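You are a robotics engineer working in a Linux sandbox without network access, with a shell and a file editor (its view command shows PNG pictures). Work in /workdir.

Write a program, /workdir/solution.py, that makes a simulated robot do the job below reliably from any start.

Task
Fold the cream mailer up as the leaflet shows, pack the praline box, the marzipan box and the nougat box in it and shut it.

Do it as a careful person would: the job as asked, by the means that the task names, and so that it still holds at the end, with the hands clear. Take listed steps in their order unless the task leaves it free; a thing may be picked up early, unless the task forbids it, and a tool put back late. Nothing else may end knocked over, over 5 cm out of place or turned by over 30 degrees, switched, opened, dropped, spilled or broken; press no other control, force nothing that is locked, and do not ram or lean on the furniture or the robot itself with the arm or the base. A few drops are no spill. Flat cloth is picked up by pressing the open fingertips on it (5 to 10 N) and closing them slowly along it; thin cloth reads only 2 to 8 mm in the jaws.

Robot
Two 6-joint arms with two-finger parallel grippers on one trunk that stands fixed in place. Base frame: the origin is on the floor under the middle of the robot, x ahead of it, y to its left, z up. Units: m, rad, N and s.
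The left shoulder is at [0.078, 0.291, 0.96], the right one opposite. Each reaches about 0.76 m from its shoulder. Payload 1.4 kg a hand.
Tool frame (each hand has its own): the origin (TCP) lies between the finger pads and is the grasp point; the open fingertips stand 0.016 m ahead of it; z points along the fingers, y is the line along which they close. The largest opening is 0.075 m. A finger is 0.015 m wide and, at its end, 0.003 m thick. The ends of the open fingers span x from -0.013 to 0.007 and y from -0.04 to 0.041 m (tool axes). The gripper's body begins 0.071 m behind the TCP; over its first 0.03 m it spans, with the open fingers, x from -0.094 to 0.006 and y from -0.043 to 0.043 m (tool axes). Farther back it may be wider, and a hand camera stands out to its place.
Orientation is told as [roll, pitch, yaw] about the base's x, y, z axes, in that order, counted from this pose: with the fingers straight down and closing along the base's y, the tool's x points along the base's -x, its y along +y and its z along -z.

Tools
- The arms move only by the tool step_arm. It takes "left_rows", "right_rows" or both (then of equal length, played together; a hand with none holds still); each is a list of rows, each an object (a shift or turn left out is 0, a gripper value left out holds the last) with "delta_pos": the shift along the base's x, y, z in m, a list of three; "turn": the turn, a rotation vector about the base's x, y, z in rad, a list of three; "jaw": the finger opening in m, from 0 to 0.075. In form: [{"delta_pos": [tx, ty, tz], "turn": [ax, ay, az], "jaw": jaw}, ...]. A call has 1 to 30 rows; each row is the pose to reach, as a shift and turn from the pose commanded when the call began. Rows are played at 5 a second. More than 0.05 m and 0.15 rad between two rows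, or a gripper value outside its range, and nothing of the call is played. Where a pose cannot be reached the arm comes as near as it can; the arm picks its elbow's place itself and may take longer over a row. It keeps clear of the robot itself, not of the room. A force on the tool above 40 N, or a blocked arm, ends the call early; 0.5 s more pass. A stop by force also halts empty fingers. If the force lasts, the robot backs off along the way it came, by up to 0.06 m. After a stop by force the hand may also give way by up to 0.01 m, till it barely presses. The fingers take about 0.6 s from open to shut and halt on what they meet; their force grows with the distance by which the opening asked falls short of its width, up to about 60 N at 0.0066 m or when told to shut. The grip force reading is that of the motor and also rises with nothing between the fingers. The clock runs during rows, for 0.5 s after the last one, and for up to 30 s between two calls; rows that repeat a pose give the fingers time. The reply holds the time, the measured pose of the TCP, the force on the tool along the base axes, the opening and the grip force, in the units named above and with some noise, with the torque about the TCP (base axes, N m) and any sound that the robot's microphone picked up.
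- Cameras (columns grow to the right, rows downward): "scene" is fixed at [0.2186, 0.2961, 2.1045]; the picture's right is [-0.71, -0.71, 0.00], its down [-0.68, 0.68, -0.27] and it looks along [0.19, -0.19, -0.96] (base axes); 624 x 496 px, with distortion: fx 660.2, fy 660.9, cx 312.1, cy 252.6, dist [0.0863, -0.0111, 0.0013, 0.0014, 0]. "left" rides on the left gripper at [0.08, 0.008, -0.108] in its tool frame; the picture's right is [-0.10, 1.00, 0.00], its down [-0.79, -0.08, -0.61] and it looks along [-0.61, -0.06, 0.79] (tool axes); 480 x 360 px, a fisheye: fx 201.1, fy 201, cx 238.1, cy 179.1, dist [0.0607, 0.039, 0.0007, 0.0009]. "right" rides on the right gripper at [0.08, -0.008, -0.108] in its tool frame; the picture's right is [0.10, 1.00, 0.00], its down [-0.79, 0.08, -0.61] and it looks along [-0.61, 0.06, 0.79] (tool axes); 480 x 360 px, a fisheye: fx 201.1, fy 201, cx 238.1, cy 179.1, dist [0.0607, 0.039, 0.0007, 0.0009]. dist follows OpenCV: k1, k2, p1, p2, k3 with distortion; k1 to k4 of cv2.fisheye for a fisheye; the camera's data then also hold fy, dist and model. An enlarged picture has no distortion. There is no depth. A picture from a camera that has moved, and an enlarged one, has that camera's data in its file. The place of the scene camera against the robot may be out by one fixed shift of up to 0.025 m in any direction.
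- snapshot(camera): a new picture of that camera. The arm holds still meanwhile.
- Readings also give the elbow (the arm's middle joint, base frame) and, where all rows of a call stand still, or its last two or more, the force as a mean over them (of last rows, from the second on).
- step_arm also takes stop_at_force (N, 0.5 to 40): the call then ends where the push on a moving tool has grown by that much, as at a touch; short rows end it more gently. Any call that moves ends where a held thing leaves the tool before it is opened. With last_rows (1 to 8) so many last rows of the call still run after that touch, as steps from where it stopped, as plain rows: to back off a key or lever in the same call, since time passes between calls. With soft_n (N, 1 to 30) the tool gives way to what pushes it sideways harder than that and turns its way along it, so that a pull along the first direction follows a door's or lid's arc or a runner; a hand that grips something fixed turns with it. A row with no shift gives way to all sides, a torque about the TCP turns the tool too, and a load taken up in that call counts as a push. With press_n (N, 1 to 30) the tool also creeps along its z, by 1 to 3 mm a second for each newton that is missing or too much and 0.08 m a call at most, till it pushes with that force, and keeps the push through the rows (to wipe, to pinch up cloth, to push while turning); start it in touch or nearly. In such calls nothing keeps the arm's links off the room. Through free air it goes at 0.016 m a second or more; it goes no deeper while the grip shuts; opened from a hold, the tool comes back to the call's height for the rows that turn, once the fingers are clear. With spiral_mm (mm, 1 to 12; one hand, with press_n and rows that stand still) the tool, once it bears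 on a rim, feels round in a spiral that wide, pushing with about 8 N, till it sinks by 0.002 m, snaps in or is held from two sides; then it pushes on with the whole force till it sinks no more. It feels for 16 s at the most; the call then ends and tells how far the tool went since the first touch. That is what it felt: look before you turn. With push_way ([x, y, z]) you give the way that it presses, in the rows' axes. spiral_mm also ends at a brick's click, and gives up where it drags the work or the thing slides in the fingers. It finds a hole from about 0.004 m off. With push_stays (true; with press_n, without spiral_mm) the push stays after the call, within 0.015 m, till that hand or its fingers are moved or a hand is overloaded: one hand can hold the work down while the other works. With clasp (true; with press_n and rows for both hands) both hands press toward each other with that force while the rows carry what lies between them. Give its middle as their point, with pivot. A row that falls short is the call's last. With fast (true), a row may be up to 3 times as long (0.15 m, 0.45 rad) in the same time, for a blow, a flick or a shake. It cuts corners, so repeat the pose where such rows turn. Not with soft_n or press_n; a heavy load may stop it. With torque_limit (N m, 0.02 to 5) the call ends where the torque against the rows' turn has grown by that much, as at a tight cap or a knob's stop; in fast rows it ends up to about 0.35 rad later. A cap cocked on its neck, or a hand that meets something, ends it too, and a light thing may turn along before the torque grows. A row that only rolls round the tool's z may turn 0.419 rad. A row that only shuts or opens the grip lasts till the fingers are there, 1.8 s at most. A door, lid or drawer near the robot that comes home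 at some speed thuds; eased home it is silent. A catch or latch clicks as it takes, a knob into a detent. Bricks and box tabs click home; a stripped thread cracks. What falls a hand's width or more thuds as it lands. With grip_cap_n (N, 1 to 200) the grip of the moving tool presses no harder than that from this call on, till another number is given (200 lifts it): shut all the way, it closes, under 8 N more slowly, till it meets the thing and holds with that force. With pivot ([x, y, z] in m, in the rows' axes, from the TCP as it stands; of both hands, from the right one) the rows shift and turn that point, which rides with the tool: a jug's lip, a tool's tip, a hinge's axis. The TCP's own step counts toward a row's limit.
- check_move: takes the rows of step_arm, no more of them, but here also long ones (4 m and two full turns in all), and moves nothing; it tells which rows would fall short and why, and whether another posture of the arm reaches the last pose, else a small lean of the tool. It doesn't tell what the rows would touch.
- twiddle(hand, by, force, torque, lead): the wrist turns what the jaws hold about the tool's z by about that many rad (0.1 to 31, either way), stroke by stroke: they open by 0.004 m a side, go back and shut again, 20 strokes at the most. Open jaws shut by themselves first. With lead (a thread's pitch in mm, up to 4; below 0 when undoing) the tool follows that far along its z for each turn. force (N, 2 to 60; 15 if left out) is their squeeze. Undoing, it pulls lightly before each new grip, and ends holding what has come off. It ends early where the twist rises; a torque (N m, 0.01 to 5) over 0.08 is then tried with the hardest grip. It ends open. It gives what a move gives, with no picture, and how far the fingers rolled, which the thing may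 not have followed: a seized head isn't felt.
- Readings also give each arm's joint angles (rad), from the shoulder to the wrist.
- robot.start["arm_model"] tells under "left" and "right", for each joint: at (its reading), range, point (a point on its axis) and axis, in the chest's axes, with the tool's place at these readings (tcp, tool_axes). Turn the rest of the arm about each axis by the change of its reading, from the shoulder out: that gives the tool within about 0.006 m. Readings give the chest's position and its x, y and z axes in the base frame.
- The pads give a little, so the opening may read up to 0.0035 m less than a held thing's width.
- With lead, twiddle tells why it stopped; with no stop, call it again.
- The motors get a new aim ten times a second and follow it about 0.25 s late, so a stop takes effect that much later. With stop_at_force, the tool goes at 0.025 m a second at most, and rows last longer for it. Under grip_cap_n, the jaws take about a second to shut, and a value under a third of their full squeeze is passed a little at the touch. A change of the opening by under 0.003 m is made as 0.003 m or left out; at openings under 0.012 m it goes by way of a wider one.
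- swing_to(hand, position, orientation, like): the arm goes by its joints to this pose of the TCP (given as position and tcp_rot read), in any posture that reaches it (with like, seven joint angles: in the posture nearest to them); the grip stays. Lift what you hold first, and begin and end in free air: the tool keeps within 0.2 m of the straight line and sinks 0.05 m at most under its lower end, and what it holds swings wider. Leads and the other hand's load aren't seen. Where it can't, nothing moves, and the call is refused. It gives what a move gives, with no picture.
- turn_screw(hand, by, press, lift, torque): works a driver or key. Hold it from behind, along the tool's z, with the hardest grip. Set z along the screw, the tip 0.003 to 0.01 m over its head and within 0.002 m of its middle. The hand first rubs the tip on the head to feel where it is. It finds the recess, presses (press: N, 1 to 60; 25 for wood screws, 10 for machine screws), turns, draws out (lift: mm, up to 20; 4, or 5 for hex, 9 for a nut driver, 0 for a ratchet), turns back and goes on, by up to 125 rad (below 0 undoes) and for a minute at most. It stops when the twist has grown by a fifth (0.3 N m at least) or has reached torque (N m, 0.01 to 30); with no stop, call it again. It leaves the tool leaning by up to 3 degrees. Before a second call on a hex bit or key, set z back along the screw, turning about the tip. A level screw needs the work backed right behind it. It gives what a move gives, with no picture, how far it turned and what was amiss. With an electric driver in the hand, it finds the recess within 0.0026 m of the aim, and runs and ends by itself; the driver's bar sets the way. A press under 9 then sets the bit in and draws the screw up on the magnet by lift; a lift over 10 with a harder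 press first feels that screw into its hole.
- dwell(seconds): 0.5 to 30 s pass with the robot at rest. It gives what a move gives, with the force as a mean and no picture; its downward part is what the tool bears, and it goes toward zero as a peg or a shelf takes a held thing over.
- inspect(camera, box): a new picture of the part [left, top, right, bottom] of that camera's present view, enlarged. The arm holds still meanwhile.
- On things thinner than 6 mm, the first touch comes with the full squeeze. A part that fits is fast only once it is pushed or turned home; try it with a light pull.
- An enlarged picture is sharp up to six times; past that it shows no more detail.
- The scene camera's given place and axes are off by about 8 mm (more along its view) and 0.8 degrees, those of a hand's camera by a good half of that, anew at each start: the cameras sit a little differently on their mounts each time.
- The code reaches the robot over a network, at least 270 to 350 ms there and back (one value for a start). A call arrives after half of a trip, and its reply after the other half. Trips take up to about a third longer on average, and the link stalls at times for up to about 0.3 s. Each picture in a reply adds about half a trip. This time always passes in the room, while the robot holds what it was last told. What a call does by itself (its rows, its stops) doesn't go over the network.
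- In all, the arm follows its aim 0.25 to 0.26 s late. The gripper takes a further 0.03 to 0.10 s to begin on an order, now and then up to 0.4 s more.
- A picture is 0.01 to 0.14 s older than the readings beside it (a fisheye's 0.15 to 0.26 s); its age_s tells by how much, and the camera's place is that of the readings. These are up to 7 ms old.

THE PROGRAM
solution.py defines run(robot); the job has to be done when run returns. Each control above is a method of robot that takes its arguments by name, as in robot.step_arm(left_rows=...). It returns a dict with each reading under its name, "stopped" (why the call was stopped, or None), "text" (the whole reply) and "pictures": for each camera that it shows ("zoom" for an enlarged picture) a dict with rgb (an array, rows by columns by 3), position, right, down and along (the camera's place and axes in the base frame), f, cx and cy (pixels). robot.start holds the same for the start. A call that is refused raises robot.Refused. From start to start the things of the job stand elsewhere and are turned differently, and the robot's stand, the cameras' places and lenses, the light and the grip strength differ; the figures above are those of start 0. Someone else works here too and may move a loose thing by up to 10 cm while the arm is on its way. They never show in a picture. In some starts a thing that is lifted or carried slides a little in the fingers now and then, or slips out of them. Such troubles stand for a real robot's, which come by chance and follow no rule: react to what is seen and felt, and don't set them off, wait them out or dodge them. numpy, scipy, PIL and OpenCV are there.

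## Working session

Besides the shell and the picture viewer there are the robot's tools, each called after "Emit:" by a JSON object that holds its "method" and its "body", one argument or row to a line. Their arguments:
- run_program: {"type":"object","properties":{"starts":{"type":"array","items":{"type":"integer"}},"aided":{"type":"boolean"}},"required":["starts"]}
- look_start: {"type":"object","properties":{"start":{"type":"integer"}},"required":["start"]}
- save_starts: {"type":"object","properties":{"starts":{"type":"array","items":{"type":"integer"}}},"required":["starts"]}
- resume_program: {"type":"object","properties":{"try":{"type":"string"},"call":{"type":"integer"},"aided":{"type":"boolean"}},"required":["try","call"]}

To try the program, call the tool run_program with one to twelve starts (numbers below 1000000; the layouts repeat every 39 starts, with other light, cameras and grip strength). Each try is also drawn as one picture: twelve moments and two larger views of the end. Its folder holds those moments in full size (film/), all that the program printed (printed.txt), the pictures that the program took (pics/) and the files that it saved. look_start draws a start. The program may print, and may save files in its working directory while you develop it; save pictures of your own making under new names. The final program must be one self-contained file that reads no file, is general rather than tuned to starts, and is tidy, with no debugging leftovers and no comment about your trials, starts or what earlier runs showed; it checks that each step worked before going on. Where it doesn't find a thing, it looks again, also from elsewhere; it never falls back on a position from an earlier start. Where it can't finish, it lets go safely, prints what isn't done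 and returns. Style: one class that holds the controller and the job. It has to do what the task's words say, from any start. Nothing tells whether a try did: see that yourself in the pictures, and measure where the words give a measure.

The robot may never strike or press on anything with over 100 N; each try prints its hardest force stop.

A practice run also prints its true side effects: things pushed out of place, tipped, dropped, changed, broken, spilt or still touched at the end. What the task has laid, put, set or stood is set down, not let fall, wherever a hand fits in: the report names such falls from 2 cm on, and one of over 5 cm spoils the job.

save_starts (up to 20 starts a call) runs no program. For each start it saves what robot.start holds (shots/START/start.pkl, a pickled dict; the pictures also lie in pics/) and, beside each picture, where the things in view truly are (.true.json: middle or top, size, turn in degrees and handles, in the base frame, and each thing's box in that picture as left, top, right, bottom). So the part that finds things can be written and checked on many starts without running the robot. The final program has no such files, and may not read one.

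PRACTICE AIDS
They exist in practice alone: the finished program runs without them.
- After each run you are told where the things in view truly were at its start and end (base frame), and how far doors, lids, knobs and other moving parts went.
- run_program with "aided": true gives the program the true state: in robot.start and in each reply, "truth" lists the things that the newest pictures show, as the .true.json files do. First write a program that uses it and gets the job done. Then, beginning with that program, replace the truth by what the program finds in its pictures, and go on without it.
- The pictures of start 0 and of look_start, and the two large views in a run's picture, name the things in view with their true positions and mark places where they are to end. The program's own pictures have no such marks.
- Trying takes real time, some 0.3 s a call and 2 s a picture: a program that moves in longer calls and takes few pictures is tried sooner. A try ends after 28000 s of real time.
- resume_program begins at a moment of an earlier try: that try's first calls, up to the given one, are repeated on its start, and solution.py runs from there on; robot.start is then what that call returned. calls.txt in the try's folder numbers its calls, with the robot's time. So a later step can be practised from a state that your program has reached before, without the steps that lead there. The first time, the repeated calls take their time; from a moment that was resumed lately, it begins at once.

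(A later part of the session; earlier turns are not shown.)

```bash
cd /workdir; sed -n 1862,2279p dev/job.py
```

```text
    def roll_aims(self, side, along, lean_v, under):
        """Aims that get under a flat side's end, roll it up over the ears with one finger and clamp it with both.

        A side that has sprung open is taken between the fingers from the first."""
        s, names = SIGN[side], [side + part for part in SIDE]
        ears = {side + " front ear": 90, side + " back ear": 90}
        touch = dict.fromkeys(names + list(ears), 70) | {"floor": 9, "table": 9}

        def axes(lean):
            return turn(np.radians([0, s * lean, 0])) @ self.attitude(0, 0, lean_v)

        tipped = self.scene(ears, tip=(OTHER[side] + " outer", TIPPED))
        come = [self.aim((s * u, along, under + up), axes(55), 0, scene=tipped, touch=touch, pace=10) for u, up in ((250, 22), (232, 2), (199, 0))]
        work, stations, first = [], np.array(SIDE_ROLL), np.array([self.fold(name) for name in names])
        curled, (outer, _, inner) = first[1:].sum() > 80, map(NAMES.index, names)
        for part in np.linspace(0, 8, 33):
            angles = np.maximum([np.interp(part, range(9), column) for column in stations.T[:3]], np.minimum(first, stations[-1, :3]))
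            behind, folds = (90 - angles[0]) * curled, dict(zip(names, angles))
            far, lean = (np.interp(angles.sum() + behind, stations[:, :3].sum(1), column) for column in stations.T[3:])
            rots, shifts = scene = self.scene(folds | ears)
            tip, lean = rots[inner] @ (s * (0.1581 + far / 1000), along / 1000, -0.003) + shifts[inner], lean * (1 + 0.7 * curled)
            jaw = (1000 * (tip - shifts[outer]) @ rots[outer][:, 2] + (3 if curled else 9.7)) / cosd(lean)
            jaw = jaw if part >= 4 or curled else np.interp(part, (1, 4), (0, 60))
            push = np.interp(part, (2, 3), (0.8, 1.8)) * rots[outer if behind else inner][:, 2] @ self.basis()
            work.append(self.aim(self.local(tip), axes(lean + behind), jaw, push, at=(0, -s * np.sign(axes(0)[0, 1]) * jaw / 2, 16),
                                 scene=scene, touch=touch, folds=folds, pace=7))
        if first.sum() > 45:
            start = dict(work[0], load=np.zeros(6))
            away = np.zeros(3) if curled else -unit(work[0]["load"][:3])
            come = [dict(start, point=start["point"] + gap * away - back * start["axes"][:, 2], jaw=min(0.075, start["jaw"] + 0.018 * curled))
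                    for gap, back in ((0.018, 0.045), (0.018, 0), (0.004, 0))]
        shut = dict(zip(names, (90, 71, 109)))
        more = dict(scene=self.scene(shut | ears), touch=touch, folds=shut)
        clamp = [self.aim((s * 85, along, 13), axes(0), 0, rows=6, ease=True, **more),
                 self.aim((s * 85, along, 11), axes(0), 0, (0, 0, -6), rows=8, **more),
                 self.aim((s * 85, along, 10), axes(0), 0, (0, 0, -3), rows=2, **more),
                 self.aim((s * 82, along, 11), axes(0), 28, rows=7, ease=True, **more),
                 self.aim((s * 82, along - 25, 85), axes(0), 28, pace=14, **more)]
        return come, work, clamp

    def plan_roll(self, hand, other=None):
        best = (-np.inf, None, None)
        for along, lean_v, under in product((-5, -15, 5), (-15, -8, -22, -29), (20, 28, 36)):
            cost = abs(lean_v + 15) / 7 + abs(along + 10) / 8 + (under - 20) / 3
            if ROOMY - cost > best[0]:
                come, work, clamp = self.roll_aims(hand, along, lean_v, under)
                found = self.bodies(hand, come + work[::4] + clamp[-2:], other)
                if found and found[0] - cost > best[0]:
                    best = (found[0] - cost, (along, lean_v, under), found[1])
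        if best[1] is None:
            raise Setback(f"the {hand} hand cannot roll its side up")
        return best[1:]

    def roll_side(self, hand):
        """See that the back wall is upright, tip the mailer to get under the side, and roll that up over the ears."""
        other, self.clicks = OTHER[hand], 0
        if "back" not in self.latched and self.fold("back") < 86:
            self.swing_flap(hand, "back", PAST_UPRIGHT)
            self.set_folds({"back": 86, hand + " wing": max(6, self.fold(hand + " wing"))})
            self.look()
        way = self.insist(self.plan_roll, hand, self.obstacle(other))[0]
        come, work, clamp = self.roll_aims(hand, *way)
        print('roll',way)
        self.steer(other, [self.holding(other, come[0]["scene"], 8 * (sum(self.fold(hand + part) for part in SIDE) > 45), rows=5)], tries=1)
        self.go_to(hand, come[0])
        self.steer(hand, come[:2])
        self.move({hand: come[2:]}, trimmed=True)
        self.peak(hand, "", {})
        self.move({other: [self.holding(other, self.scene({}), 8, rows=5)], hand: [dict(work[0], rows=5)]})
        self.check_pinch(other)
        self.move({hand: work[1:]})
        self.peak(hand, "", work[-1]["folds"])
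        self.move({hand: clamp[:3]})
        self.peak(hand, "", {})
        self.move({hand: clamp[3:]})

    def find_top(self, hand, u, v, scenes, bodies):
        """The aim for both fingertips on the top of this hand's side wall, clear of the other arm's way."""
        s, other, best = SIGN[hand], cKDTree(np.concatenate(bodies + [self.obstacle(OTHER[hand]).data])), (-np.inf, None)
        for heading, lean_u, lean_v in product((90, -90, 60, -60, 0), (0, 10, 20, 30), (0, -10, -20)):
            aim = self.aim((s * u, v, 67), self.attitude(heading, s * lean_u, lean_v), 24 * (abs(heading) == 90 and lean_v == 0),
                           scene=scenes[0], touch={hand + part: 16 for part in SIDE + EARS + (" wing",)} | {"lid": 8})
            found = self.bodies(hand, [dict(aim, scene=scene) for scene in scenes] + [dict(aim, point=aim["point"] + 0.04 * UP)], other)
            if found and found[0] + 4 * abs(sind(heading)) - np.hypot(lean_u, lean_v) / 4 > best[0]:
                best = (found[0] + 4 * abs(sind(heading)) - np.hypot(lean_u, lean_v) / 4, aim)
        if best[1] is None:
            raise Setback(f"the {hand} hand cannot press on its side wall")
        return best[1]

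    def press_top(self, hand, aim, force):
        self.go_to(hand, dict(aim, point=aim["point"] + 0.04 * UP))
        self.steer(hand, [dict(aim, point=aim["point"] + 0.009 * UP)])
        aim = dict(aim, load=np.r_[-force * UP, 0, 0, 0])
        self.move({hand: [dict(aim, rows=10), dict(aim, rows=3)]}, trimmed=True)
        self.peak(hand, "", {})

    def plan_side(self, hand, start):
        """The other hand's pinch on the front wall, as that stands at the start, with which this one can fold its side."""
        other = OTHER[hand]
        self.set_folds({"front": 88})
        scenes = [self.scene({}), self.scene({}, tip=(other + " outer", TIPPED))]
        grasp = self.plan_grip(other, "front", start, scenes, self.plan_roll(hand)[1])
        self.last[other] = dict(q=self.joints_at(other, self.on_panel("front", grasp, scenes[0])), jaw=0.003)
        for ear in self.loose_ears(hand):
            self.plan_swing(hand, ear, EAR_PEAK)
            self.set_folds({ear: 88})
        if "back" not in self.latched:
            self.set_folds({"back": min(self.fold("back"), 77)})
            self.plan_swing(hand, "back", PAST_UPRIGHT)
        return grasp

    def loose_ears(self, side):
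        return [side + ear for ear in EARS if self.fold(side + ear) < 72 and self.fold(side + " outer") < 25]

    def joints_at(self, hand, aim):
        return self.reach(hand, aim["point"] - aim["axes"] @ aim["at"], aim["axes"], self.chain[hand]["rest"])

    def take_front(self, side):
        """Hold the front wall upright with the other hand, at a place where this side can be folded."""
        def plan():
            start = self.scene({})
            return self.suppose([self.state[PLACE].copy(), *self.places_near(0.395, 0.1, -90)], lambda: self.plan_side(side, start))

        hand, (place, grasp) = OTHER[side], self.arrange(plan, lambda: self.places_near(0.41, 0.14, -90))
        print('side', place * [1000, 1000, 57.3], grasp[0] * 1000, grasp[1][:, 2])
        self.pinch(hand, "front", grasp)
        if self.apart(place, self.state[PLACE]) > 0.008:
            self.lead(hand, self.course({"front": 88}), 1)
            self.tow(hand, place)
        self.lead(hand, self.course({"front": 88}), 8)

    def rolled(self, side):
        return self.fold(side + " outer") > 78 and sum(self.fold(side + part) for part in SIDE) > 250

    def press_side(self, hand):
        """Press on the rolled side wall till its tabs click home."""
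        names = [hand + part for part in SIDE]
        for along in (-8, 18, -24):
            self.press_top(hand, self.insist(self.find_top, hand, 81, along, [self.scene({})], []), 19)
            self.let_go(hand)
            self.set_folds(dict.fromkeys(names, 90))
            self.look()
            if not self.rolled(hand):
                return
            if self.clicks > 1:
                break
        self.latch(dict.fromkeys(names + [hand + ear for ear in EARS], 90) | {"front": 88.5, "back": 88.5})
        self.release(OTHER[hand])

    def latch(self, folds):
        """Note creases that cannot move any more."""
        self.set_folds(folds)
        self.rests.update(folds)
        self.latched.update(folds)
        for k in FOLD.start + np.array([NAMES.index(name) for name in folds]):
            self.cov[k] = self.cov[:, k] = 0
            self.cov[k, k] = 1e-5

    # ---- the lid ----

    def loose_flaps(self, hand):
        """Those of the lid's flaps that are this hand's to fold and that would not yet go into the box."""
        return [name for name in ["tuck"] * (hand == "left") + [hand + " wing"] if self.fold(name) < FLAPS[name][0]]

    def plan_flaps(self, hand):
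        """The panel by which the other hand keeps the lid, its pinch and the lid's angle, and how this hand swings its flaps."""
        other, start, flaps = OTHER[hand], self.scene({}), self.loose_flaps(hand)
        panels = ["lid"] * (self.fold(other + " wing") < 25) + [name for name in ("tuck", other + " wing") if self.fold(name) > 55 and name not in flaps]

        def plan(held, lid):
            self.set_folds({"lid": lid})
            scenes = [(name, self.scene({name: angle})) for name in flaps for angle in (0, 90, FLAPS[name][1])]
            away = [self.touching(*self.push_spot(hand, name), self.attitude(0, SIGN[hand] * 50, -20), scene) for name, scene in scenes]
            grasp = self.plan_grip(other, held, start, [scene for _, scene in scenes], [aim["point"] + (HAND - TIP) @ aim["axes"].T for aim in away])
            self.last[other] = dict(q=self.joints_at(other, self.on_panel(held, grasp, self.scene({}))), jaw=0.003)
            for name in flaps:
                self.plan_swing(hand, name, FLAPS[name][1])
                self.set_folds({name: 88})
            return held, grasp, lid

        for held, lid in product(panels, (-18, -8, 4) if "tuck" in flaps else (min(self.fold("lid"), 0), -20)):
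            try:
                return self.suppose([self.state[PLACE].copy()], lambda: plan(held, lid))[1]
            except Setback:
                continue
        raise Setback(f"the {hand} hand cannot fold the lid's flaps")

    def fold_flaps(self, hand):
        other, (held, grasp, lid) = OTHER[hand], self.arrange(lambda: self.plan_flaps(hand), self.box_places)
        print('flaps', held, lid, grasp[0] * 1000, grasp[1][:, 2])
        self.pinch(other, held, grasp)
        self.lead(other, self.course({"lid": lid}), 4)
        for name in self.loose_flaps(hand):
            self.swing_flap(hand, name, FLAPS[name][1])
        self.park(hand)
        self.relax(other)
        self.release(other)

    def box_places(self):
        return self.places_near(0.38, 0.09, -90)

    def shut_aims(self, u, heading, lean_u):
        """Aims that straddle the lid's corner, draw it forward, squeeze the tuck in, lower it behind the front wall and press."""
        first, rest, k = self.fold("lid"), self.fold("tuck"), NAMES.index("lid")

        def at(lid, tuck, lean, jaw=None, push=2.0, gap=0.0, up=0.0, **more):
            folds = {"lid": lid, "tuck": tuck}
            scene, axes = self.scene(folds), self.attitude(heading, lean_u, -lean)
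            jaw = jaw or 2 * HOOK * cosd(tuck / 2) + 3 * sind(tuck / 2)
            tip = self.local(scene[0][k] @ (u / 1000, 0.2212 - HOOK / 1000, -HALF_CARD) + scene[1][k]) + (0, gap, up)
            return self.aim(tip, axes, jaw, push * scene[0][k][:, 2] @ self.basis(), at=(0, np.sign(axes[1, 1]) * jaw / 2, 16),
                            scene=scene, touch={"lid": 60, "tuck": 60}, folds=folds, pace=7, **more)

        gap = 7 + HOOK * sind(max(0, -first))
        come = [at(first, rest, 0, 75, 0, gap, up) for up in (70, 0)]
        draw = [at(lid, rest, 0, 75, 2 * min(1, (lid - first) / YIELD)) for lid in np.linspace(max(first, 0), 46, 7)]
        squeeze = [at(46, tuck, tuck / 2 - 44, rows=2) for tuck in np.linspace(rest, 122, 6)]
        lower = [at(lid, 122, lid - 29, push=3) for lid in (51, 56, 61, 66)]
        press = [at(lid, tuck, lean, jaw, 3, rows=3) for lid, tuck, lean, jaw in (
            (67, 106, 26, 42), (69, 102, 12, 62), (75, 97, 0, 72), (82, 93, 0, 72), (90, 90, 0, 72))]
        return come, draw, squeeze, lower, press

    def plan_shut(self):
        found = []
        for hand, u, heading, lean_u in product(HANDS, (10, 30, 45), (90, -90), (0, 8, 16)):
            way = (SIGN[hand] * u, heading, SIGN[hand] * lean_u)
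            aims = sum(self.shut_aims(*way), [])[::2]
            clear = self.bodies(hand, aims)
            if clear:
                found.append((clear[0] - u / 15 - lean_u / 3, hand, way, clear[1], [aim["scene"] for aim in aims[::2]]))
        for _, hand, way, bodies, scenes in sorted(found, key=lambda way: -way[0]):
            try:
                return hand, way, self.find_top(OTHER[hand], 88, 0, scenes, bodies)
            except Setback:
                continue
        raise Setback("the hands find no way to shut the lid")

    def shut(self):
        """Draw the lid forward, squeeze its tuck in behind the front wall and press it down."""
        hand, way, hold = self.arrange(self.plan_shut, self.box_places)
        print('shut', hand, way)
        tuck = self.fold("tuck")
        self.press_top(OTHER[hand], hold, 9)
        self.go_to(hand, self.shut_aims(*way)[0][0])
        self.glance(hand)
        come, draw, squeeze, lower, press = self.shut_aims(*way)
        self.steer(hand, come)
        self.steer(hand, draw, trimmed=True, within=3)
        self.peak(hand, "", draw[-1]["folds"])
        self.move({hand: squeeze + [dict(squeeze[-1], rows=4)]}, trimmed=True, cap=12)
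        self.peak(hand, "", squeeze[-1]["folds"])
        self.let_go(OTHER[hand])
        self.steer(hand, lower, 4, trimmed=True, tries=1, within=4, cap=12)
        self.peak(hand, "", lower[-1]["folds"])
        self.move({hand: press + [dict(press[-1], load=np.r_[-12 * UP, 0, 0, 0], rows=8)]}, trimmed=True)
        self.peak(hand, "", {})
        self.let_go(hand)
        self.set_folds({"tuck": tuck})

    # ---- packing ----

    def pick_aims(self, name, way):
        """Aims that bring the open fingers down on both long sides of a treat box."""
        (centre, yaw, half), (twist, pitch, roll, shift) = self.blocks[name], way
        frame = turn(UP * (yaw + np.radians(twist)))
        axes = frame @ self.attitude(0, roll, -pitch)
        point = centre + frame @ (0, shift / 1000, 0.009 - half[2])
        jaw, scene = 2 * half[0] * abs(cosd(twist)) + 0.03 * abs(sind(twist)) + 0.019, self.scene({})
        return [dict(point=point + 0.7 * back * (UP - 0.5 * axes[:, 2]), axes=axes, at=TIP, jaw=min(jaw, 0.075), scene=scene,
                     touch={name: 50, "board": 14}) for back in (0.085, 0.03, 0)]

    def place_aims(self, name, way, lean):
        """Aims that set a carried treat box down on the mailer's floor, and that take the fingers out again."""
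        width, axes, scene = 2000 * TREATS[name][0], self.attitude(0, lean, -way[1]), self.scene({})
        spot, touch = np.array([SLOT[name], 4.0 + way[3], 11.5 + width / 2 * abs(sind(lean))]), {"floor": 14}
        way_in = [self.aim(spot + (height * sind(lean) / 2, -0.08 * height, height), axes, width, scene=scene, touch=touch) for height in (95, 55, 20, 0)]
        return way_in, [dict(aim, jaw=width / 1000 + 0.005) for aim in way_in[::-1]]

    def plan_pick(self, name):
        """The right hand's grip for a treat box, as square to it as the arm's reach allows."""
        ways = sorted(product((0, 180), (0, 12, -12, 24, -24, 36, -36), (27, 20, 34, 41), (0, 8, -8, 16, -16, 24, -24), (0, 12)),
                      key=lambda way: abs(way[1]) / 8 + abs(way[2] - 27) / 7 + abs(way[3]) / 5 + way[4] / 6)
        for flip, twist, pitch, roll, shift in ways:
            way = (flip + twist, pitch, roll, shift)
            if (pitch < 40 or shift) and self.bodies("right", self.pick_aims(name, way)[::-1]):
                return way
        raise Setback(f"the hand cannot take the {name}")

    def plan_place(self, name, way):
        leans = {lean: self.bodies("right", self.place_aims(name, way, lean)[1]) for lean in range(-18, 19, 3)}
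        leans = {lean: min(found[0], 5) - abs(lean) / 4 for lean, found in leans.items() if found}
        if not leans:
            raise Setback(f"the hand cannot set the {name} down in the mailer")
        return max(leans, key=leans.get)

    def pack(self, name):
        """Take a treat box by its long sides, set it down in the mailer and see that it lies there."""
        self.arrange(lambda: self.plan_place(name, self.plan_pick(name)), self.box_places)
        self.park("left")
        self.find_treat(name)
        if not self.inside(name):
            way, before = self.insist(self.plan_pick, name), self.blocks[name]
            lean = self.insist(self.plan_place, name, way)
            print(name, way, lean)
            self.go_to("right", self.pick_aims(name, way)[0])
            if not self.spot_treat(self.snap("right"), name) or self.apart(*(np.r_[box[0][:2], 2 * box[1]] for box in (before, self.blocks[name]))) > 0.04:
                raise Setback(f"the {name} is not where it was")
            self.carry(name, way, lean)
            self.find_treat(name)
        if self.inside(name):
            self.packed.add(name)
            del self.blocks[name]

    def inside(self, name):
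        return (np.abs(self.local(self.blocks[name][0])[:2]) < (70, 35)).all()

    def carry(self, name, way, lean):
        over, near, on = self.pick_aims(name, way)
        self.steer("right", [near, on], 1, within=1.5)
        self.carried, (centre, yaw, half) = name, self.blocks[name]
        self.move({"right": [dict(on, jaw=0.0, rows=9)]}, trimmed=True)
        self.peak("right", "", {})
        try:
            del self.blocks[name]
            self.move({"right": [dict(near, jaw=0.0), dict(over, jaw=0.0)]}, 12)
            self.check_grip(name)
            self.go_to("right", dict(self.place_aims(name, way, lean)[0][0], jaw=0.0))
            self.check_grip(name)
            self.glance("right")
            way_in, way_out = self.place_aims(name, way, lean)
            self.steer("right", [dict(aim, jaw=0.0) for aim in way_in[:3]], 1, within=1.5)
            self.move({"right": [dict(way_in[3], jaw=0.0)]}, 8, True)
            self.peak("right", "", {})
            self.check_grip(name)
            self.carried, centre, yaw = None, np.r_[way_in[3]["point"][:2], TABLE + 2 * HALF_CARD + half[2]], self.state[PLACE][2]
            self.move({"right": [dict(way_out[0], rows=4)] + way_out[1:]}, 10, True)
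        finally:
            if self.carried and self.gripping("right"):
                self.go_to("right", dict(over, jaw=0.0))
                self.steer("right", [dict(near, jaw=0.0), dict(on, jaw=0.0)], 1, tries=0)
                self.move({"right": [dict(on, rows=5), near, over]}, 10, True)
            elif self.carried:
                centre = np.r_[centre[:2], TABLE + half[2]]
            self.carried, self.blocks[name] = None, (centre, yaw, half)

    def check_grip(self, name):
        if abs(self.reading["right_width"] - 2 * TREATS[name][0]) > 0.012:
            raise Setback(f"the {name} is not in the hand")

    # ---- the job ----

    def height_of(self, name):
        """How high a flap's outer edge is above the table, in mm."""
        (rots, shifts), k, (out, reach, middle) = self.frames(), NAMES.index(name), outer_edge(name)
        return self.local(rots[k] @ (middle + reach * out) / 1000 + shifts[k])[2]

    def next_step(self):
        """What is to be done next, by how the mailer was seen to be: its name, its method and what that is given."""
        sides = [side for side in HANDS[::-1] if side + " outer" not in self.latched]
        self.stood = max(self.stood, self.fold("back"))
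        if len(sides) == 2 and self.stood < 76:
            if self.height_of("right wing") < 34:
                return "raising the wing", self.raise_wing
            return "raising the back wall", self.raise_back
        if len(sides) == 2 and self.fold("front") < 44:
            return ("creasing the front wall", self.crease_front) if self.fold("front") < 18 else ("raising the front wall", self.push_front)
        for side in sides:
            if OTHER[side] not in self.held:
                return f"holding the front wall for the {side} side", self.take_front, side
            for ear in self.loose_ears(side):
                return f"turning the {ear} in", self.swing_flap, side, ear, EAR_PEAK
            if self.rolled(side):
                return f"pressing the {side} side home", self.press_side, side
            return f"rolling the {side} side up", self.roll_side, side
        for name in TREATS:
            if name not in self.packed:
                return f"packing the {name}", self.pack, name
        if self.fold("lid") > 83:
            return None
        for hand in HANDS:
            if self.loose_flaps(hand):
                return f"folding the {self.loose_flaps(hand)[0]}", self.fold_flaps, hand
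        return "shutting the lid", self.shut

    def let_go_of_all(self):
        """Draw both hands back along their fingers and up; one that pinches the card opens and goes first."""
        for hand in sorted(HANDS, key=lambda hand: hand not in self.held):
            place, axes = self.true_pose(hand, self.last[hand]["q"])
            tip, jaw = place + axes @ TIP, OPEN if hand in self.held else max(self.last[hand]["jaw"], self.reading[hand + "_width"] + 0.01 * self.gripping(hand))
            self.set_folds(self.sprung())
            self.held.pop(hand, None)
            back, aside = -0.045 * axes[:, 2], np.array([0, -0.05 * SIGN[hand], 0])
            for step in [0 * back, back, back + 0.06 * UP, back + 0.09 * UP + aside] * bool(tip[2] < TABLE + 0.17):
                try:
                    self.move({hand: [dict(point=tip + step, axes=axes, jaw=min(jaw, 0.075), rows=4)]}, 12)
                except Setback:
                    continue

    def work(self):
        """Take step after step, each checked by a look at what has come of it. Gives what is left undone, if anything."""
        while True:
            doing = "looking at the mailer"
            try:
                self.look()
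                if not (step := self.next_step()):
                    return None
                doing, method, *given = step
                self.tries[doing] += 1
                if self.tries[doing] > MOST_TRIES:
                    return doing
                self.note(doing)
                method(*given)
            except Setback as setback:
                print(f"Setback in {doing}: {setback}.")
                self.let_go_of_all()
                self.tries["setbacks"] += 1
                if self.tries["setbacks"] > 4 * MOST_TRIES:
                    return doing
```

```bash
cd /workdir; cat dev/o.sh dev/f.sh; cat dev/sol_full.py; sed -n 55,70p dev/lib.py; for s in 5 23 12 7; do echo == $s; grep -n "peak\|^wing" runs/063_start$s/out.txt | head -3 | cut -c1-200; done; sed -n '/def peak/,/^$/p' dev/exp.py
```

```text
#!/bin/bash
# o.sh RUN [from-pattern]: condensed out.txt
for d in /workdir/runs/$1*; do echo "--- $(basename $d)"; sed -n "/${2:-^==}/,\$p" $d/out.txt | sed "s/\['stops so far[^]]*\]//; s/(the readings are from after the stop)//; s/; the commanded pose is now the measured one//; s/  */ /g" | grep -v "peak [0-9]* [0-9]*s r=1[0-9][0-9],1[78]" | cut -c1-${3:-200}; done
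#!/bin/bash
/workdir/dev/o.sh "$1" "$2" ${4:-165} | sed "/${3:-^LEFT}/q" | sed 's/ LLW=[-0-9]*?*//; s/ RLW[=0-9+?-]*$//; s/ LLW[0-9+?-]*//; s/ r=[0-9] F=/ F=/; s/ [A-Z]*=[-0-9]*?//g; s/ L[=0-9+?-]*\( \|$\)/ /' | grep -v "^swing back\|^side"
import os, sys
os.environ['OMP_NUM_THREADS']='1'
sys.path.insert(0,'/workdir/dev')
import cv2; cv2.setNumThreads(1)
from exp import *
def run(robot):
    out=sys.stdout; sys.stdout=open('out.txt','w',buffering=1); job.MOST_TRIES=3
    spec=open('/workdir/dev/resume.txt').read().split('\n')
    try:
        if 'arm_model' not in robot.start or robot.start.get('clock',1)>0.5:
            name,call=spec[0].split(); J=X(robot,(name,int(call))); J.tries=Counter(); exec('\n'.join(spec[1:]))
        else:
            J=X(robot); J.survey()
        print('LEFT',J.work(),J.reading['clock'])
    except SystemExit: pass
    except Exception:
        import traceback; traceback.print_exc(file=sys.stdout)
    sys.stdout=out
        s.K={h:Kin(m[h]) for h in s.cmd}
        s.scene=robot.start.get('pictures',{}).get('scene')
    def rec(s):
        import pickle
        with open('log.pkl','ab') as f: pickle.dump(({k:v for k,v in s.last.items() if k not in('pictures','text')},dict(s.cmd)),f)
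    def swing(s,h,p,R,jaw=None):
        s.last=s.r.swing_to(hand=h,position=[float(x) for x in p],orientation=[float(x) for x in R2rpy(R)]); s.cmd[h]=(np.array(p,float),R); s.rec()
    def q(s,h): return np.array(s.last[h+'_joint angles'])[[0,1,3,4,5,6]]
    def pose(s,h): return np.array(s.last[h+'_position']),rpy2R(s.last[h+'_tcp_rot'])
    def sync(s,h): s.cmd[h]=s.pose(h)
    def rows(s,h,way,step,turn):
        p0,Q0=s.cmd[h]; p,Q=p0,Q0; out=[]
        for w in way:
            p1=p if w[0] is None else np.array(w[0],float); Q1=Q if len(w)<2 or w[1] is None else w[1]; jaw=w[2] if len(w)>2 else None
            v=logR(Q1@Q.T); n=max(1,int(np.ceil(max(np.linalg.norm(p1-p)/step,np.linalg.norm(v)/turn)-1e-6)))
            for k in range(1,n+1): out.append((p+(p1-p)*k/n,rv(v*k/n)@Q,jaw))
== 5
8:wing [ 17.2 -24.1  95.5] [ 17.2 -24.1  95.5] hold [-50. 181.   4.] 15.620499351813299
10:#87 peak 13 255s r=127,179,15 e=-4,-3,1 r=1 F=-7.3,0.4,0.3 w=29   | 342,203,-117 RLW=10
11:#88 peak 23 257s r=125,178,23 e=-2,-3,-3 r=0 F=-7.5,0.3,-1.1 w=29   | 342,203,-117 RLW=20
== 23
6:wing [ 17.2 -24.1  95.5] [ 24.  -24.   94.1] hold [-50. 181.   4.] 10.000000000000012
8:#56 peak 11 150s r=128,178,13 e=-3,-3,-2 r=0 F=-7.6,0.4,0.2 w=29   | 350,206,-114 RLW=10
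9:#57 peak 21 151s r=126,178,22 e=-2,-3,-3 r=0 F=-7.4,0.2,0.3 w=29   | 350,206,-114 RLW=19
== 12
7:wing [ 17.2 -24.1  95.5] [ 17.  -34.   92.5] hold [-50. 181.   4.] 10.000000000000085
9:#65 peak 11 190s r=126,179,13 e=-5,-2,-1 r=1 F=-7.6,0.4,0.1 w=29   | 363,194,-112 RLW=8
10:#66 peak 22 192s r=124,179,23 e=-3,-2,-2 r=1 F=-7.5,0.2,-0.7 w=29   | 363,194,-112 RLW=19
== 7
9:wing [ 17.2 -24.1  95.5] [ 16.8 -43.6  88.4] hold [-50. 181.   4.] 15.620499351813299
11:#83 peak 11 264s r=127,177,13 e=-5,-4,-1 r=1 F=-7.7,0.6,0.1 w=29   | 365,198,-111 RLW=9
12:#84 peak 18 266s r=125,177,20 e=-2,-4,-5 r=1 F=-7.2,0.2,0.5 w=29   | 365,198,-111 RLW=16
    def peak(s,h,name,folds): s.show([h],f'peak {g(folds.values())}')
    def take(s,r):
        s.fresh={t['name'] for t in r.get('truth',[])}
        s.T.update({t['name']:t for t in r.get('truth',[])})
    def mark(s,name):
        s.tag=name; d={k:v for k,v in s.__dict__.items() if k!='robot'}; d['reading']={k:v for k,v in s.reading.items() if k!='pictures'}
        pickle.dump(d,open(f'{name}.pkl','wb')); print(f'[{name} call {s.calls}]')
    def truth(s):
        m=s.T.get('cream mailer')
        return ((f"{m['centre'][0]*1000:.0f},{m['centre'][1]*1000:.0f},{m['yaw']:.0f}"+(f" tilt{m['tilt']}" if m['tilt'] else '')) if m else '')+' '+' '.join(f"{short(n)}={t['now']:.0f}{'' if n in s.fresh else '?'}" for n,t in s.T.items() if 'now' in t and abs(t['now'])>1.4)
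    def show(s,hands=HANDS,tag=''):
        L=s.reading; o=f"{tag} {L['clock']:.0f}s"
        for h in hands:
            p,R=s.pose(h); at=s.last[h]['at']; pd,Rd=s.true_pose(h,s.last[h]['q'])
            o+=f" {h[0]}={g(s.local(p+R@at))} e={g((p+R@at-pd-Rd@at)@s.basis()*1000)} r={np.degrees(np.linalg.norm(turn_of(R@Rd.T))):.0f} F={','.join(f'{x:.1f}' for x in s.force(h)@s.basis())} w={L[h+'_width']*1000:.0f}"
        ex=[l for l in L['text'].split('\n') if l and not l.startswith(('left_','right_','left joints','right joints','clock','chest'))]
        print(f'#{s.calls}',o,L['stopped'] or '',ex or '','|',s.truth())
    def go(s,left=None,right=None,tag='',quiet=False,free=False,**kw):
        ways={h:(w if isinstance(w,list) else [w]) for h,w in(('left',left),('right',right)) if w is not None}
        ok=s.travel(ways,**kw) if free else s.move(ways,**kw)
        if not quiet or not ok: s.show(ways,tag)
        return ok
    def st(s,h,aims,tag='',**kw):
        ok=s.steer(h,aims,**kw); s.show([h],tag+f' trim{g(s.trim[h]*1000)}'); return ok
    def use_truth(s):
        for n,t in s.T.items():
            if 'now' in t and n in s.fresh and jobname(n) in NAMES: s.state[FOLD.start+NAMES.index(jobname(n))]=np.radians(t['now']); s.rests[jobname(n)]=s.rests[jobname(n)] if any(CARRIES[NAMES.index(jobname(n)),NAMES.index(v[0])] for v in s.held.values()) else t['now']
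    def zoom(s,p,half):
        if not hasattr(s,'cam'): s.cam={k:v for k,v in s.snap('scene').items() if k not in('rgb','smooth')}
        c=s.cam; P=s.world(np.array(p,float)); u=project(c,P); r=half/1000/np.linalg.norm(P-c['place'])*c['f']
        s.robot.inspect(camera='scene',box=[int(max(0,u[0]-r)),int(max(0,u[1]-r*.8)),int(min(623,u[0]+r)),int(min(495,u[1]+r*.8))])
def base(p,yaw=0,pitch=0,roll=0,**kw):
    return dict(point=np.array(p,float),axes=Rotation.from_euler('zyx',[yaw,pitch,roll],degrees=True).as_matrix()@DOWNWARD,**kw)
def readlog(f):
    out=[]
    with open(f,'rb') as h:
        while True:
            try: out.append(pickle.load(h))
            except EOFError: return out
```

```bash
cd /workdir; cat dev/dry.py | head -90; cat dev/ed.py
```

```text
import sys, os, pickle, types, runpy
sys.path.insert(0,'/workdir/dev')
import exp, job
from exp import *
from scipy.spatial import cKDTree
from plot import Plot, save
def cloud(w):
    F=[]
    for z in np.r_[16:-30:-3,-30:-65:-6]:
        xs=np.interp(z,[-54,-49,-40,-21,16],[-96,-75,-57,-39,-7]); t=np.interp(z,[-64,-50,-40,-11,16],[24,22,18.6,6.6,2])
        for x in np.linspace(xs,6.5,max(3,int((6.5-xs)/5))):
            for s in(1,-1): F+=[(x,s*w/2,z),(x,s*(w/2+t),z)]
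    B=[(x,y,z) for x in np.linspace(-96,6,14) for y in np.linspace(-43,43,12) for z in(-58,-72,-85) if z!=-72 or abs(y)>42 or x in(-96,6)]
    B+=[(-44+29*np.cos(a),29*np.sin(a),z) for a in np.arange(0,6.28,.3) for z in np.arange(-85,-200,-8)]
    B+=[(x,y,-125) for x in np.arange(-15,75,6) for y in(-7,7)]+[(85+x,y,-115+z) for x in(-16,0,16) for y in(-22,0,22) for z in(-16,0,16)]
    return np.array(F+B)/1000
def panel_cloud(k):
    uv=np.stack(np.meshgrid(np.arange(-230,230,3.),np.arange(-130,290,3.)),-1).reshape(-1,2)/1000; uv=uv[covered(MASKS[k],uv)]; return np.c_[uv,0*uv[:,0]]
PC=[panel_cloud(k) for k in range(len(NAMES))]
def body(J,h,row):
    p,R=J.true_pose(h,row['q']); C=cloud(row['jaw']*1000); pts=J.forward(h,row['q'])[2]
    arm=np.concatenate([np.linspace(pts[i],pts[i+1],8) for i in(1,2,3)]); return p+C@R.T,C,arm
SHOTS=[]
def draw(J,title=''):
    rots,shifts=J.frames(); P=[Plot(-260,260,-10,300,400,gx=50,title=title+' u-z'),Plot(-220,300,-10,300,400,gx=50,title='v-z'),Plot(-260,260,-150,160,400,gx=50,title='u-v')]; ax=[[0,2],[1,2],[0,1]]
    for p,a in zip(P,ax):
        for k,n in enumerate(NAMES): p.line(J.local(np.c_[np.array(PANELS[n][3])/1000,np.zeros(len(PANELS[n][3]))]@rots[k].T+shifts[k])[:,a],6,True)
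        for i,h in enumerate(HANDS):
            W,_,arm=body(J,h,J.last[h]); p.dots(J.local(W)[:,a],i,.6); p.line(J.local(arm)[:,a],i,t=2)
    SHOTS.extend(P); save(SHOTS[-15:],3)
class Fake:
    class Refused(Exception): pass
    def __init__(s,start): s.start=start; s.clock=0
    def reply(s):
        J=s.J; r=dict(clock=s.clock,stopped=None,text='')
        for h in HANDS:
            q=J.last[h]['q']; p,R=J.forward(h,q)[:2]
            r.update({h+'_position':p,h+'_tcp_rot':Rotation.from_matrix(R@DOWNWARD).as_euler('xyz'),h+'_joint angles':np.insert(q,2,0),h+'_width':max(J.jaw[h],0.002),h+'_ft_force':np.zeros(3),h+'_wrist_torque':np.zeros(3),h+'_grip_force':0})
        return r
    def step_arm(s,**kw):
        for h in HANDS:
            rows=kw.get(h+'_rows')
            if rows:
                P=np.array([[0,0,0]]+[r['delta_pos'] for r in rows]); Q=Rotation.from_rotvec([[0,0,0]]+[r['turn'] for r in rows])
                a=np.linalg.norm(np.diff(P,axis=0),axis=1).max(); b=(Q[1:]*Q[:-1].inv()).magnitude().max(); n=len(rows)
                if a>0.048 or b>0.145: print('   !! ROW TOO LONG',h,round(a,3),round(b,3))
        s.clock+=n*.2+.85; return s.reply()
    def dwell(s,seconds): s.clock+=seconds; return s.reply()
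EDGES=[300,216,256,170,192,162,288,310,276,162,240,308,284,162,240,208,288,162,292,284,232,208,162,280,296,228,162,162,162,228,308,292,240,162,310,208,200,248,260]
LEAF={}
def install(start,check=True):
    L=pickle.load(open('/workdir/dev/layouts.pkl','rb'))[start%39]; m=L['cream mailer']; st=pickle.load(open(f'/workdir/shots/{start%39}/start.pkl','rb')); F=Fake(st)
    init=X.__init__
    def new(s,robot,resume=None):
        init(s,robot,resume); s.robot=F; F.J=s; s.dry=True; F.clock=0
        if not resume:
            s.state[PLACE]=*m['centre'][:2],np.radians(m['yaw']); s.T=dict(L); true_blocks(s,L); s.table_edge=EDGES[start%39]/1000
            s.blocks['leaflet']=(np.array([LEAF.get(start%39,EDGES[start%39]+450)/1000+.1,m['centre'][1]-.03,.72]),0.,np.array([.1,.2,.3]))
    X.__init__=new
    def snap(s,c): F.clock+=.6; return dict(hand=c)
    X.snap=snap; X.track=lambda s,*a,**k:1.0; X.seat_camera=X.track; X.zoom=X.use_truth=lambda s,*a,**k:None; X.search_blank=lambda s,v:(1.0,s.state[PLACE].copy())
    X.mark=lambda s,n:print(f'[{n}] {F.clock:.0f}s'); X.draw=draw; X.show=lambda s,*a:None
    move=X.move
    def checked(s,ways,pace=30,trimmed=False,cap=200):
        plans={h:s.plan(h,a,pace) for h,a in ways.items()}; n=max(map(len,plans.values())); worst={}; state=s.state.copy()
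        def note(k,d,i):
            if d<worst.get(k,(1e9,))[0]: worst[k]=(d,i)
        for i in range(1,n):
            rows={h:plans[h][min(i,len(plans[h])-1)] if h in plans else s.last[h] for h in HANDS}
            for h in plans:
                for name,a in rows[h].get('folds',{}).items(): state[FOLD.start+NAMES.index(name)]=np.radians(a)
            rots,shifts=s.frames(state); B={h:body(s,h,rows[h]) for h in HANDS}
            Cm={h:body(s,h,dict(rows[h],q=s.inverse(h,*s.command(h,rows[h]),rows[h]['q'])[0])) if np.abs(rows[h]['load']).max()>3 else B[h] for h in HANDS}
            note('cmd hands',cKDTree(Cm['left'][0]).query(Cm['right'][0])[0].min()*1000-10,i)
            note('hands',cKDTree(B['left'][0]).query(B['right'][0])[0].min()*1000-20,i)
            note('arms',min(cKDTree(B['left'][2]).query(B['right'][2])[0].min()-0.08,cKDTree(B['left'][2]).query(B['right'][0])[0].min()-.04,cKDTree(B['right'][2]).query(B['left'][0])[0].min()-.04)*1000-20,i)
            for h in HANDS:
                W,C,arm=B[h]; far=C[:,2]<-0.006; T=cKDTree(W[far])
                if h in plans:
                    note(h+' table',(W[far,2].min()-TABLE)*1000-8,i); lim=s.chain[h]['limits']; d=np.minimum(rows[h]['q']-lim[:,0],lim[:,1]-rows[h]['q']); d[2]-=.15; note(f'{h} joint{d.argmin()}',d.min()*100-6,i)
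                    low=W[W[:,2]<0.93]
                    if len(low): note(h+' platform',(low[:,0].min()-0.14)*1000,i)
                for k,name in enumerate(NAMES):
                    if not any(name in a.get('touch',{}) for a in ways.get(h,[])) and (h in plans): note(f'{h}~{name}',T.query(PC[k]@rots[k].T+shifts[k],distance_upper_bound=.02)[0].min()*1000-5,i)
        bad={k:v for k,v in worst.items() if v[0]<0}
        if bad:
            fr=[f for f in __import__('traceback').extract_stack() if f.name not in('go','st','steer','travel','checked','<module>','_run_code','run_path','_run_module_code')][-2:]
            print('  ',' '.join(f'{f.name}:{f.lineno}' for f in fr),f'({n-1} rows)',', '.join(f'{k} {d:.0f}@{i}' for k,(d,i) in bad.items()))
        return move(s,ways,pace,trimmed,cap)
    if check: X.move=checked
import re
def sub(old,new,count=1,path='/workdir/dev/job.py'):
    s=open(path).read(); assert s.count(old)>=1,('missing',old[:70]); assert count==0 or s.count(old)==count,(s.count(old),old[:70]); open(path,'w').write(s.replace(old,new))
def func(name,new,path='/workdir/dev/job.py'):
    s=open(path).read(); m=re.search(r'(    @staticmethod\n)?    def '+name+r'\(.*?\n(?=\n    (def |@|# ----)|\n\n|\Z)',s,re.S); assert m,name
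    open(path,'w').write(s[:m.start()]+(new.strip('\n')+'\n' if new else '')+s[m.end()+(0 if new else 1):])
```

```bash
cd /workdir; sed -n 1,45p dev/exp.py | cut -c1-260; for s in 5 23 12 7; do echo == $s; grep  "peak [0-9]* [0-9]*s r=1[0-9][0-9],1[78]" runs/063_start$s/out.txt | cut -c1-100; done; sed -n 5,16p runs/063_start0/out.txt | cut -c1-260
```

```text
import sys, pickle, time, glob
sys.path.insert(0,'/workdir/dev')
from job import *
import job
np.set_printoptions(precision=1,suppress=True,linewidth=170)
def short(n): return ''.join(w[0] for w in n.replace('cream mailer','').split()).upper() if n!='cream mailer' else 'M'
def jobname(n): return n.replace('cream mailer ','').replace('wall top','top').replace(' wall','').replace('lid wing','wing').replace(' flap','')
g=lambda v:','.join(f'{x:.0f}' for x in v)
class Proxy:
    def __init__(s,robot,J): s._r=robot; s._J=J; s.start=robot.start; s.Refused=robot.Refused
    def __getattr__(s,name):
        def call(**kw):
            J=s._J; J.calls+=1; r=getattr(s._r,name)(**kw); J.take(r)
            with open('log.pkl','ab') as f: pickle.dump(dict(call=J.calls,name=name,reply={k:v for k,v in r.items() if k!='pictures'},state=J.state.copy(),cov=J.cov.astype(np.float32) if name=='snapshot' else None,lens=J.lens,sent=dict(J.sent),last=dict(J.last
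            return r
        return call
class X(MailerJob):
    dry=False
    def draw(s,*a): pass
    def __init__(s,robot,resume=None):
        s.calls=0; s.T={}; s.tag=''
        if isinstance(resume,tuple):
            d=glob.glob(f'/workdir/runs/{resume[0]}*')[0]; e=[e for e in readlog(d+'/log.pkl') if e['call']==resume[1]][0]
            s.fill(robot); s.__dict__.update(e['all']); s.robot=Proxy(robot,s)
            if e['name'] not in('snapshot','inspect'): s.reading=e['reply']
            if isinstance(s.blocks,list): s.blocks={'platform':PLATFORM,'leaflet':s.blocks[-1]}; true_blocks(s,s.T)
        elif resume:
            s.fill(robot); s.__dict__.update(pickle.load(open(resume,'rb'))); s.robot=Proxy(robot,s)
        else:
            super().__init__(Proxy(robot,s)); s.take(robot.start)
    def fill(s,robot):
        MailerJob.__init__(s,type('R',(),dict(start=pickle.load(open('/workdir/shots/12/start.pkl','rb')))))
    def true_place(s):
        m=s.T['cream mailer']; return np.r_[m['centre'][:2],np.radians(m['yaw'])]
    quiet=False
    def note(s,doing):
        s.tag=doing; print(f"== #{s.calls} {s.reading['clock']:.0f}s {doing}")
        if doing.startswith(s.until): raise SystemExit
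    until=()
    def locate(s,views,thorough=False):
        t=time.process_time(); fit=super().locate(views,thorough); s.cpu=time.process_time()-t
        if s.T and not s.dry:
            m=s.T['cream mailer']; d=s.state[PLACE]-s.true_place(); d[2]=wrapped(d[2])
            o=[f"{short(n)}{t_['now']:.0f}{s.fold(jobname(n))-t_['now']:+.0f}"+('' if n in s.fresh else '?') for n,t_ in s.T.items() if 'now' in t_ and jobname(n) not in s.latched and max(abs(t_['now']),abs(s.fold(jobname(n))))>4]
            print(f"#{s.calls} {''.join(v['hand'][0] for v in views)} fit{fit*100:.0f} {g(s.true_place()*[1000,1000,57.3])} e{g(d*[1000,1000,57.3])}"+(f" tilt{m['tilt']}" if m['tilt'] else ''),*o)
== 5
#87 peak 13 255s r=127,179,15 e=-4,-3,1 r=1 F=-7.3,0.4,0.3 w=29   | 342,203,-117 RLW=10
#88 peak 23 257s r=125,178,23 e=-2,-3,-3 r=0 F=-7.5,0.3,-1.1 w=29   | 342,203,-117 RLW=20
#89 peak 28 259s r=123,178,28 e=1,-3,-6 r=0 F=-6.9,-0.0,-0.2 w=29   | 342,203,-117 RLW=26
#90 peak 41 260s r=117,178,38 e=-1,-3,-1 r=1 F=-8.2,0.7,-4.8 w=29   | 342,203,-117 RLW=38
#91 peak 46 262s r=113,178,42 e=4,-3,-5 r=1 F=-7.4,0.4,-5.2 w=29   | 342,203,-117 RLW=44
== 23
#56 peak 11 150s r=128,178,13 e=-3,-3,-2 r=0 F=-7.6,0.4,0.2 w=29   | 350,206,-114 RLW=10
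#57 peak 21 151s r=126,178,22 e=-2,-3,-3 r=0 F=-7.4,0.2,0.3 w=29   | 350,206,-114 RLW=19
#58 peak 31 153s r=122,178,30 e=-1,-3,-2 r=0 F=-7.6,0.3,-1.9 w=29   | 350,206,-114 RLW=30
#59 peak 39 155s r=118,178,37 e=2,-3,-4 r=1 F=-7.0,0.1,-1.7 w=29   | 350,206,-114 RLW=38
#60 peak 47 156s r=113,178,42 e=3,-3,-4 r=1 F=-6.6,0.0,-2.0 w=29   | 350,206,-114 RLW=46
== 12
#65 peak 11 190s r=126,179,13 e=-5,-2,-1 r=1 F=-7.6,0.4,0.1 w=29   | 363,194,-112 RLW=8
#66 peak 22 192s r=124,179,23 e=-3,-2,-2 r=1 F=-7.5,0.2,-0.7 w=29   | 363,194,-112 RLW=19
#67 peak 34 194s r=120,178,32 e=-3,-3,-1 r=1 F=-7.0,0.2,-1.6 w=29   | 363,194,-112 RLW=32
#68 peak 39 195s r=117,178,36 e=3,-3,-6 r=1 F=-6.8,0.1,-2.9 w=29   | 363,194,-112 RLW=37
#69 peak 47 197s r=112,178,42 e=1,-3,-4 r=1 F=-7.2,0.3,-4.2 w=29   | 363,194,-112 RLW=45
== 7
#83 peak 11 264s r=127,177,13 e=-5,-4,-1 r=1 F=-7.7,0.6,0.1 w=29   | 365,198,-111 RLW=9
#84 peak 18 266s r=125,177,20 e=-2,-4,-5 r=1 F=-7.2,0.2,0.5 w=29   | 365,198,-111 RLW=16
#85 peak 24 268s r=124,177,25 e=-1,-4,-6 r=1 F=-7.1,0.0,0.6 w=29   | 365,198,-111 RLW=22
#86 peak 33 269s r=120,177,32 e=-0,-5,-4 r=1 F=-7.7,0.5,-1.5 w=29   | 365,198,-111 RLW=31
#87 peak 47 271s r=113,176,41 e=-2,-5,-0 r=1 F=-7.7,0.7,-3.8 w=28   | 365,198,-111 RLW=44
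#50 rl fit88 388,201,-110 e-12,-6,-0
#59 rl fit84 365,204,-112 e-11,-6,0
wing [ 17.2 -24.1  95.5] [ 17.  -34.   92.5] hold [-50. 181.   4.] 10.00000000000005
#63 r fit75 365,204,-112 e-8,-4,1
Setback in raising the wing: stopped in row 4 (right hand): the arm was blocked (hand on something outside); the commanded pose is now the measured one.
#77 lr fit86 366,204,-112 e-12,-5,0
== #77 221s raising the wing
wing [ 17.2 -24.1  95.5] [ 17.  -34.   92.5] hold [-50. 181.   4.] 10.000000000000012
#81 r fit70 366,204,-112 e-8,-2,0
Setback in raising the wing: stopped in row 4 (right hand): the arm was blocked (hand on something outside); the commanded pose is now the measured one.
#95 lr fit87 366,204,-112 e-11,-4,0
== #95 278s raising the wing
```

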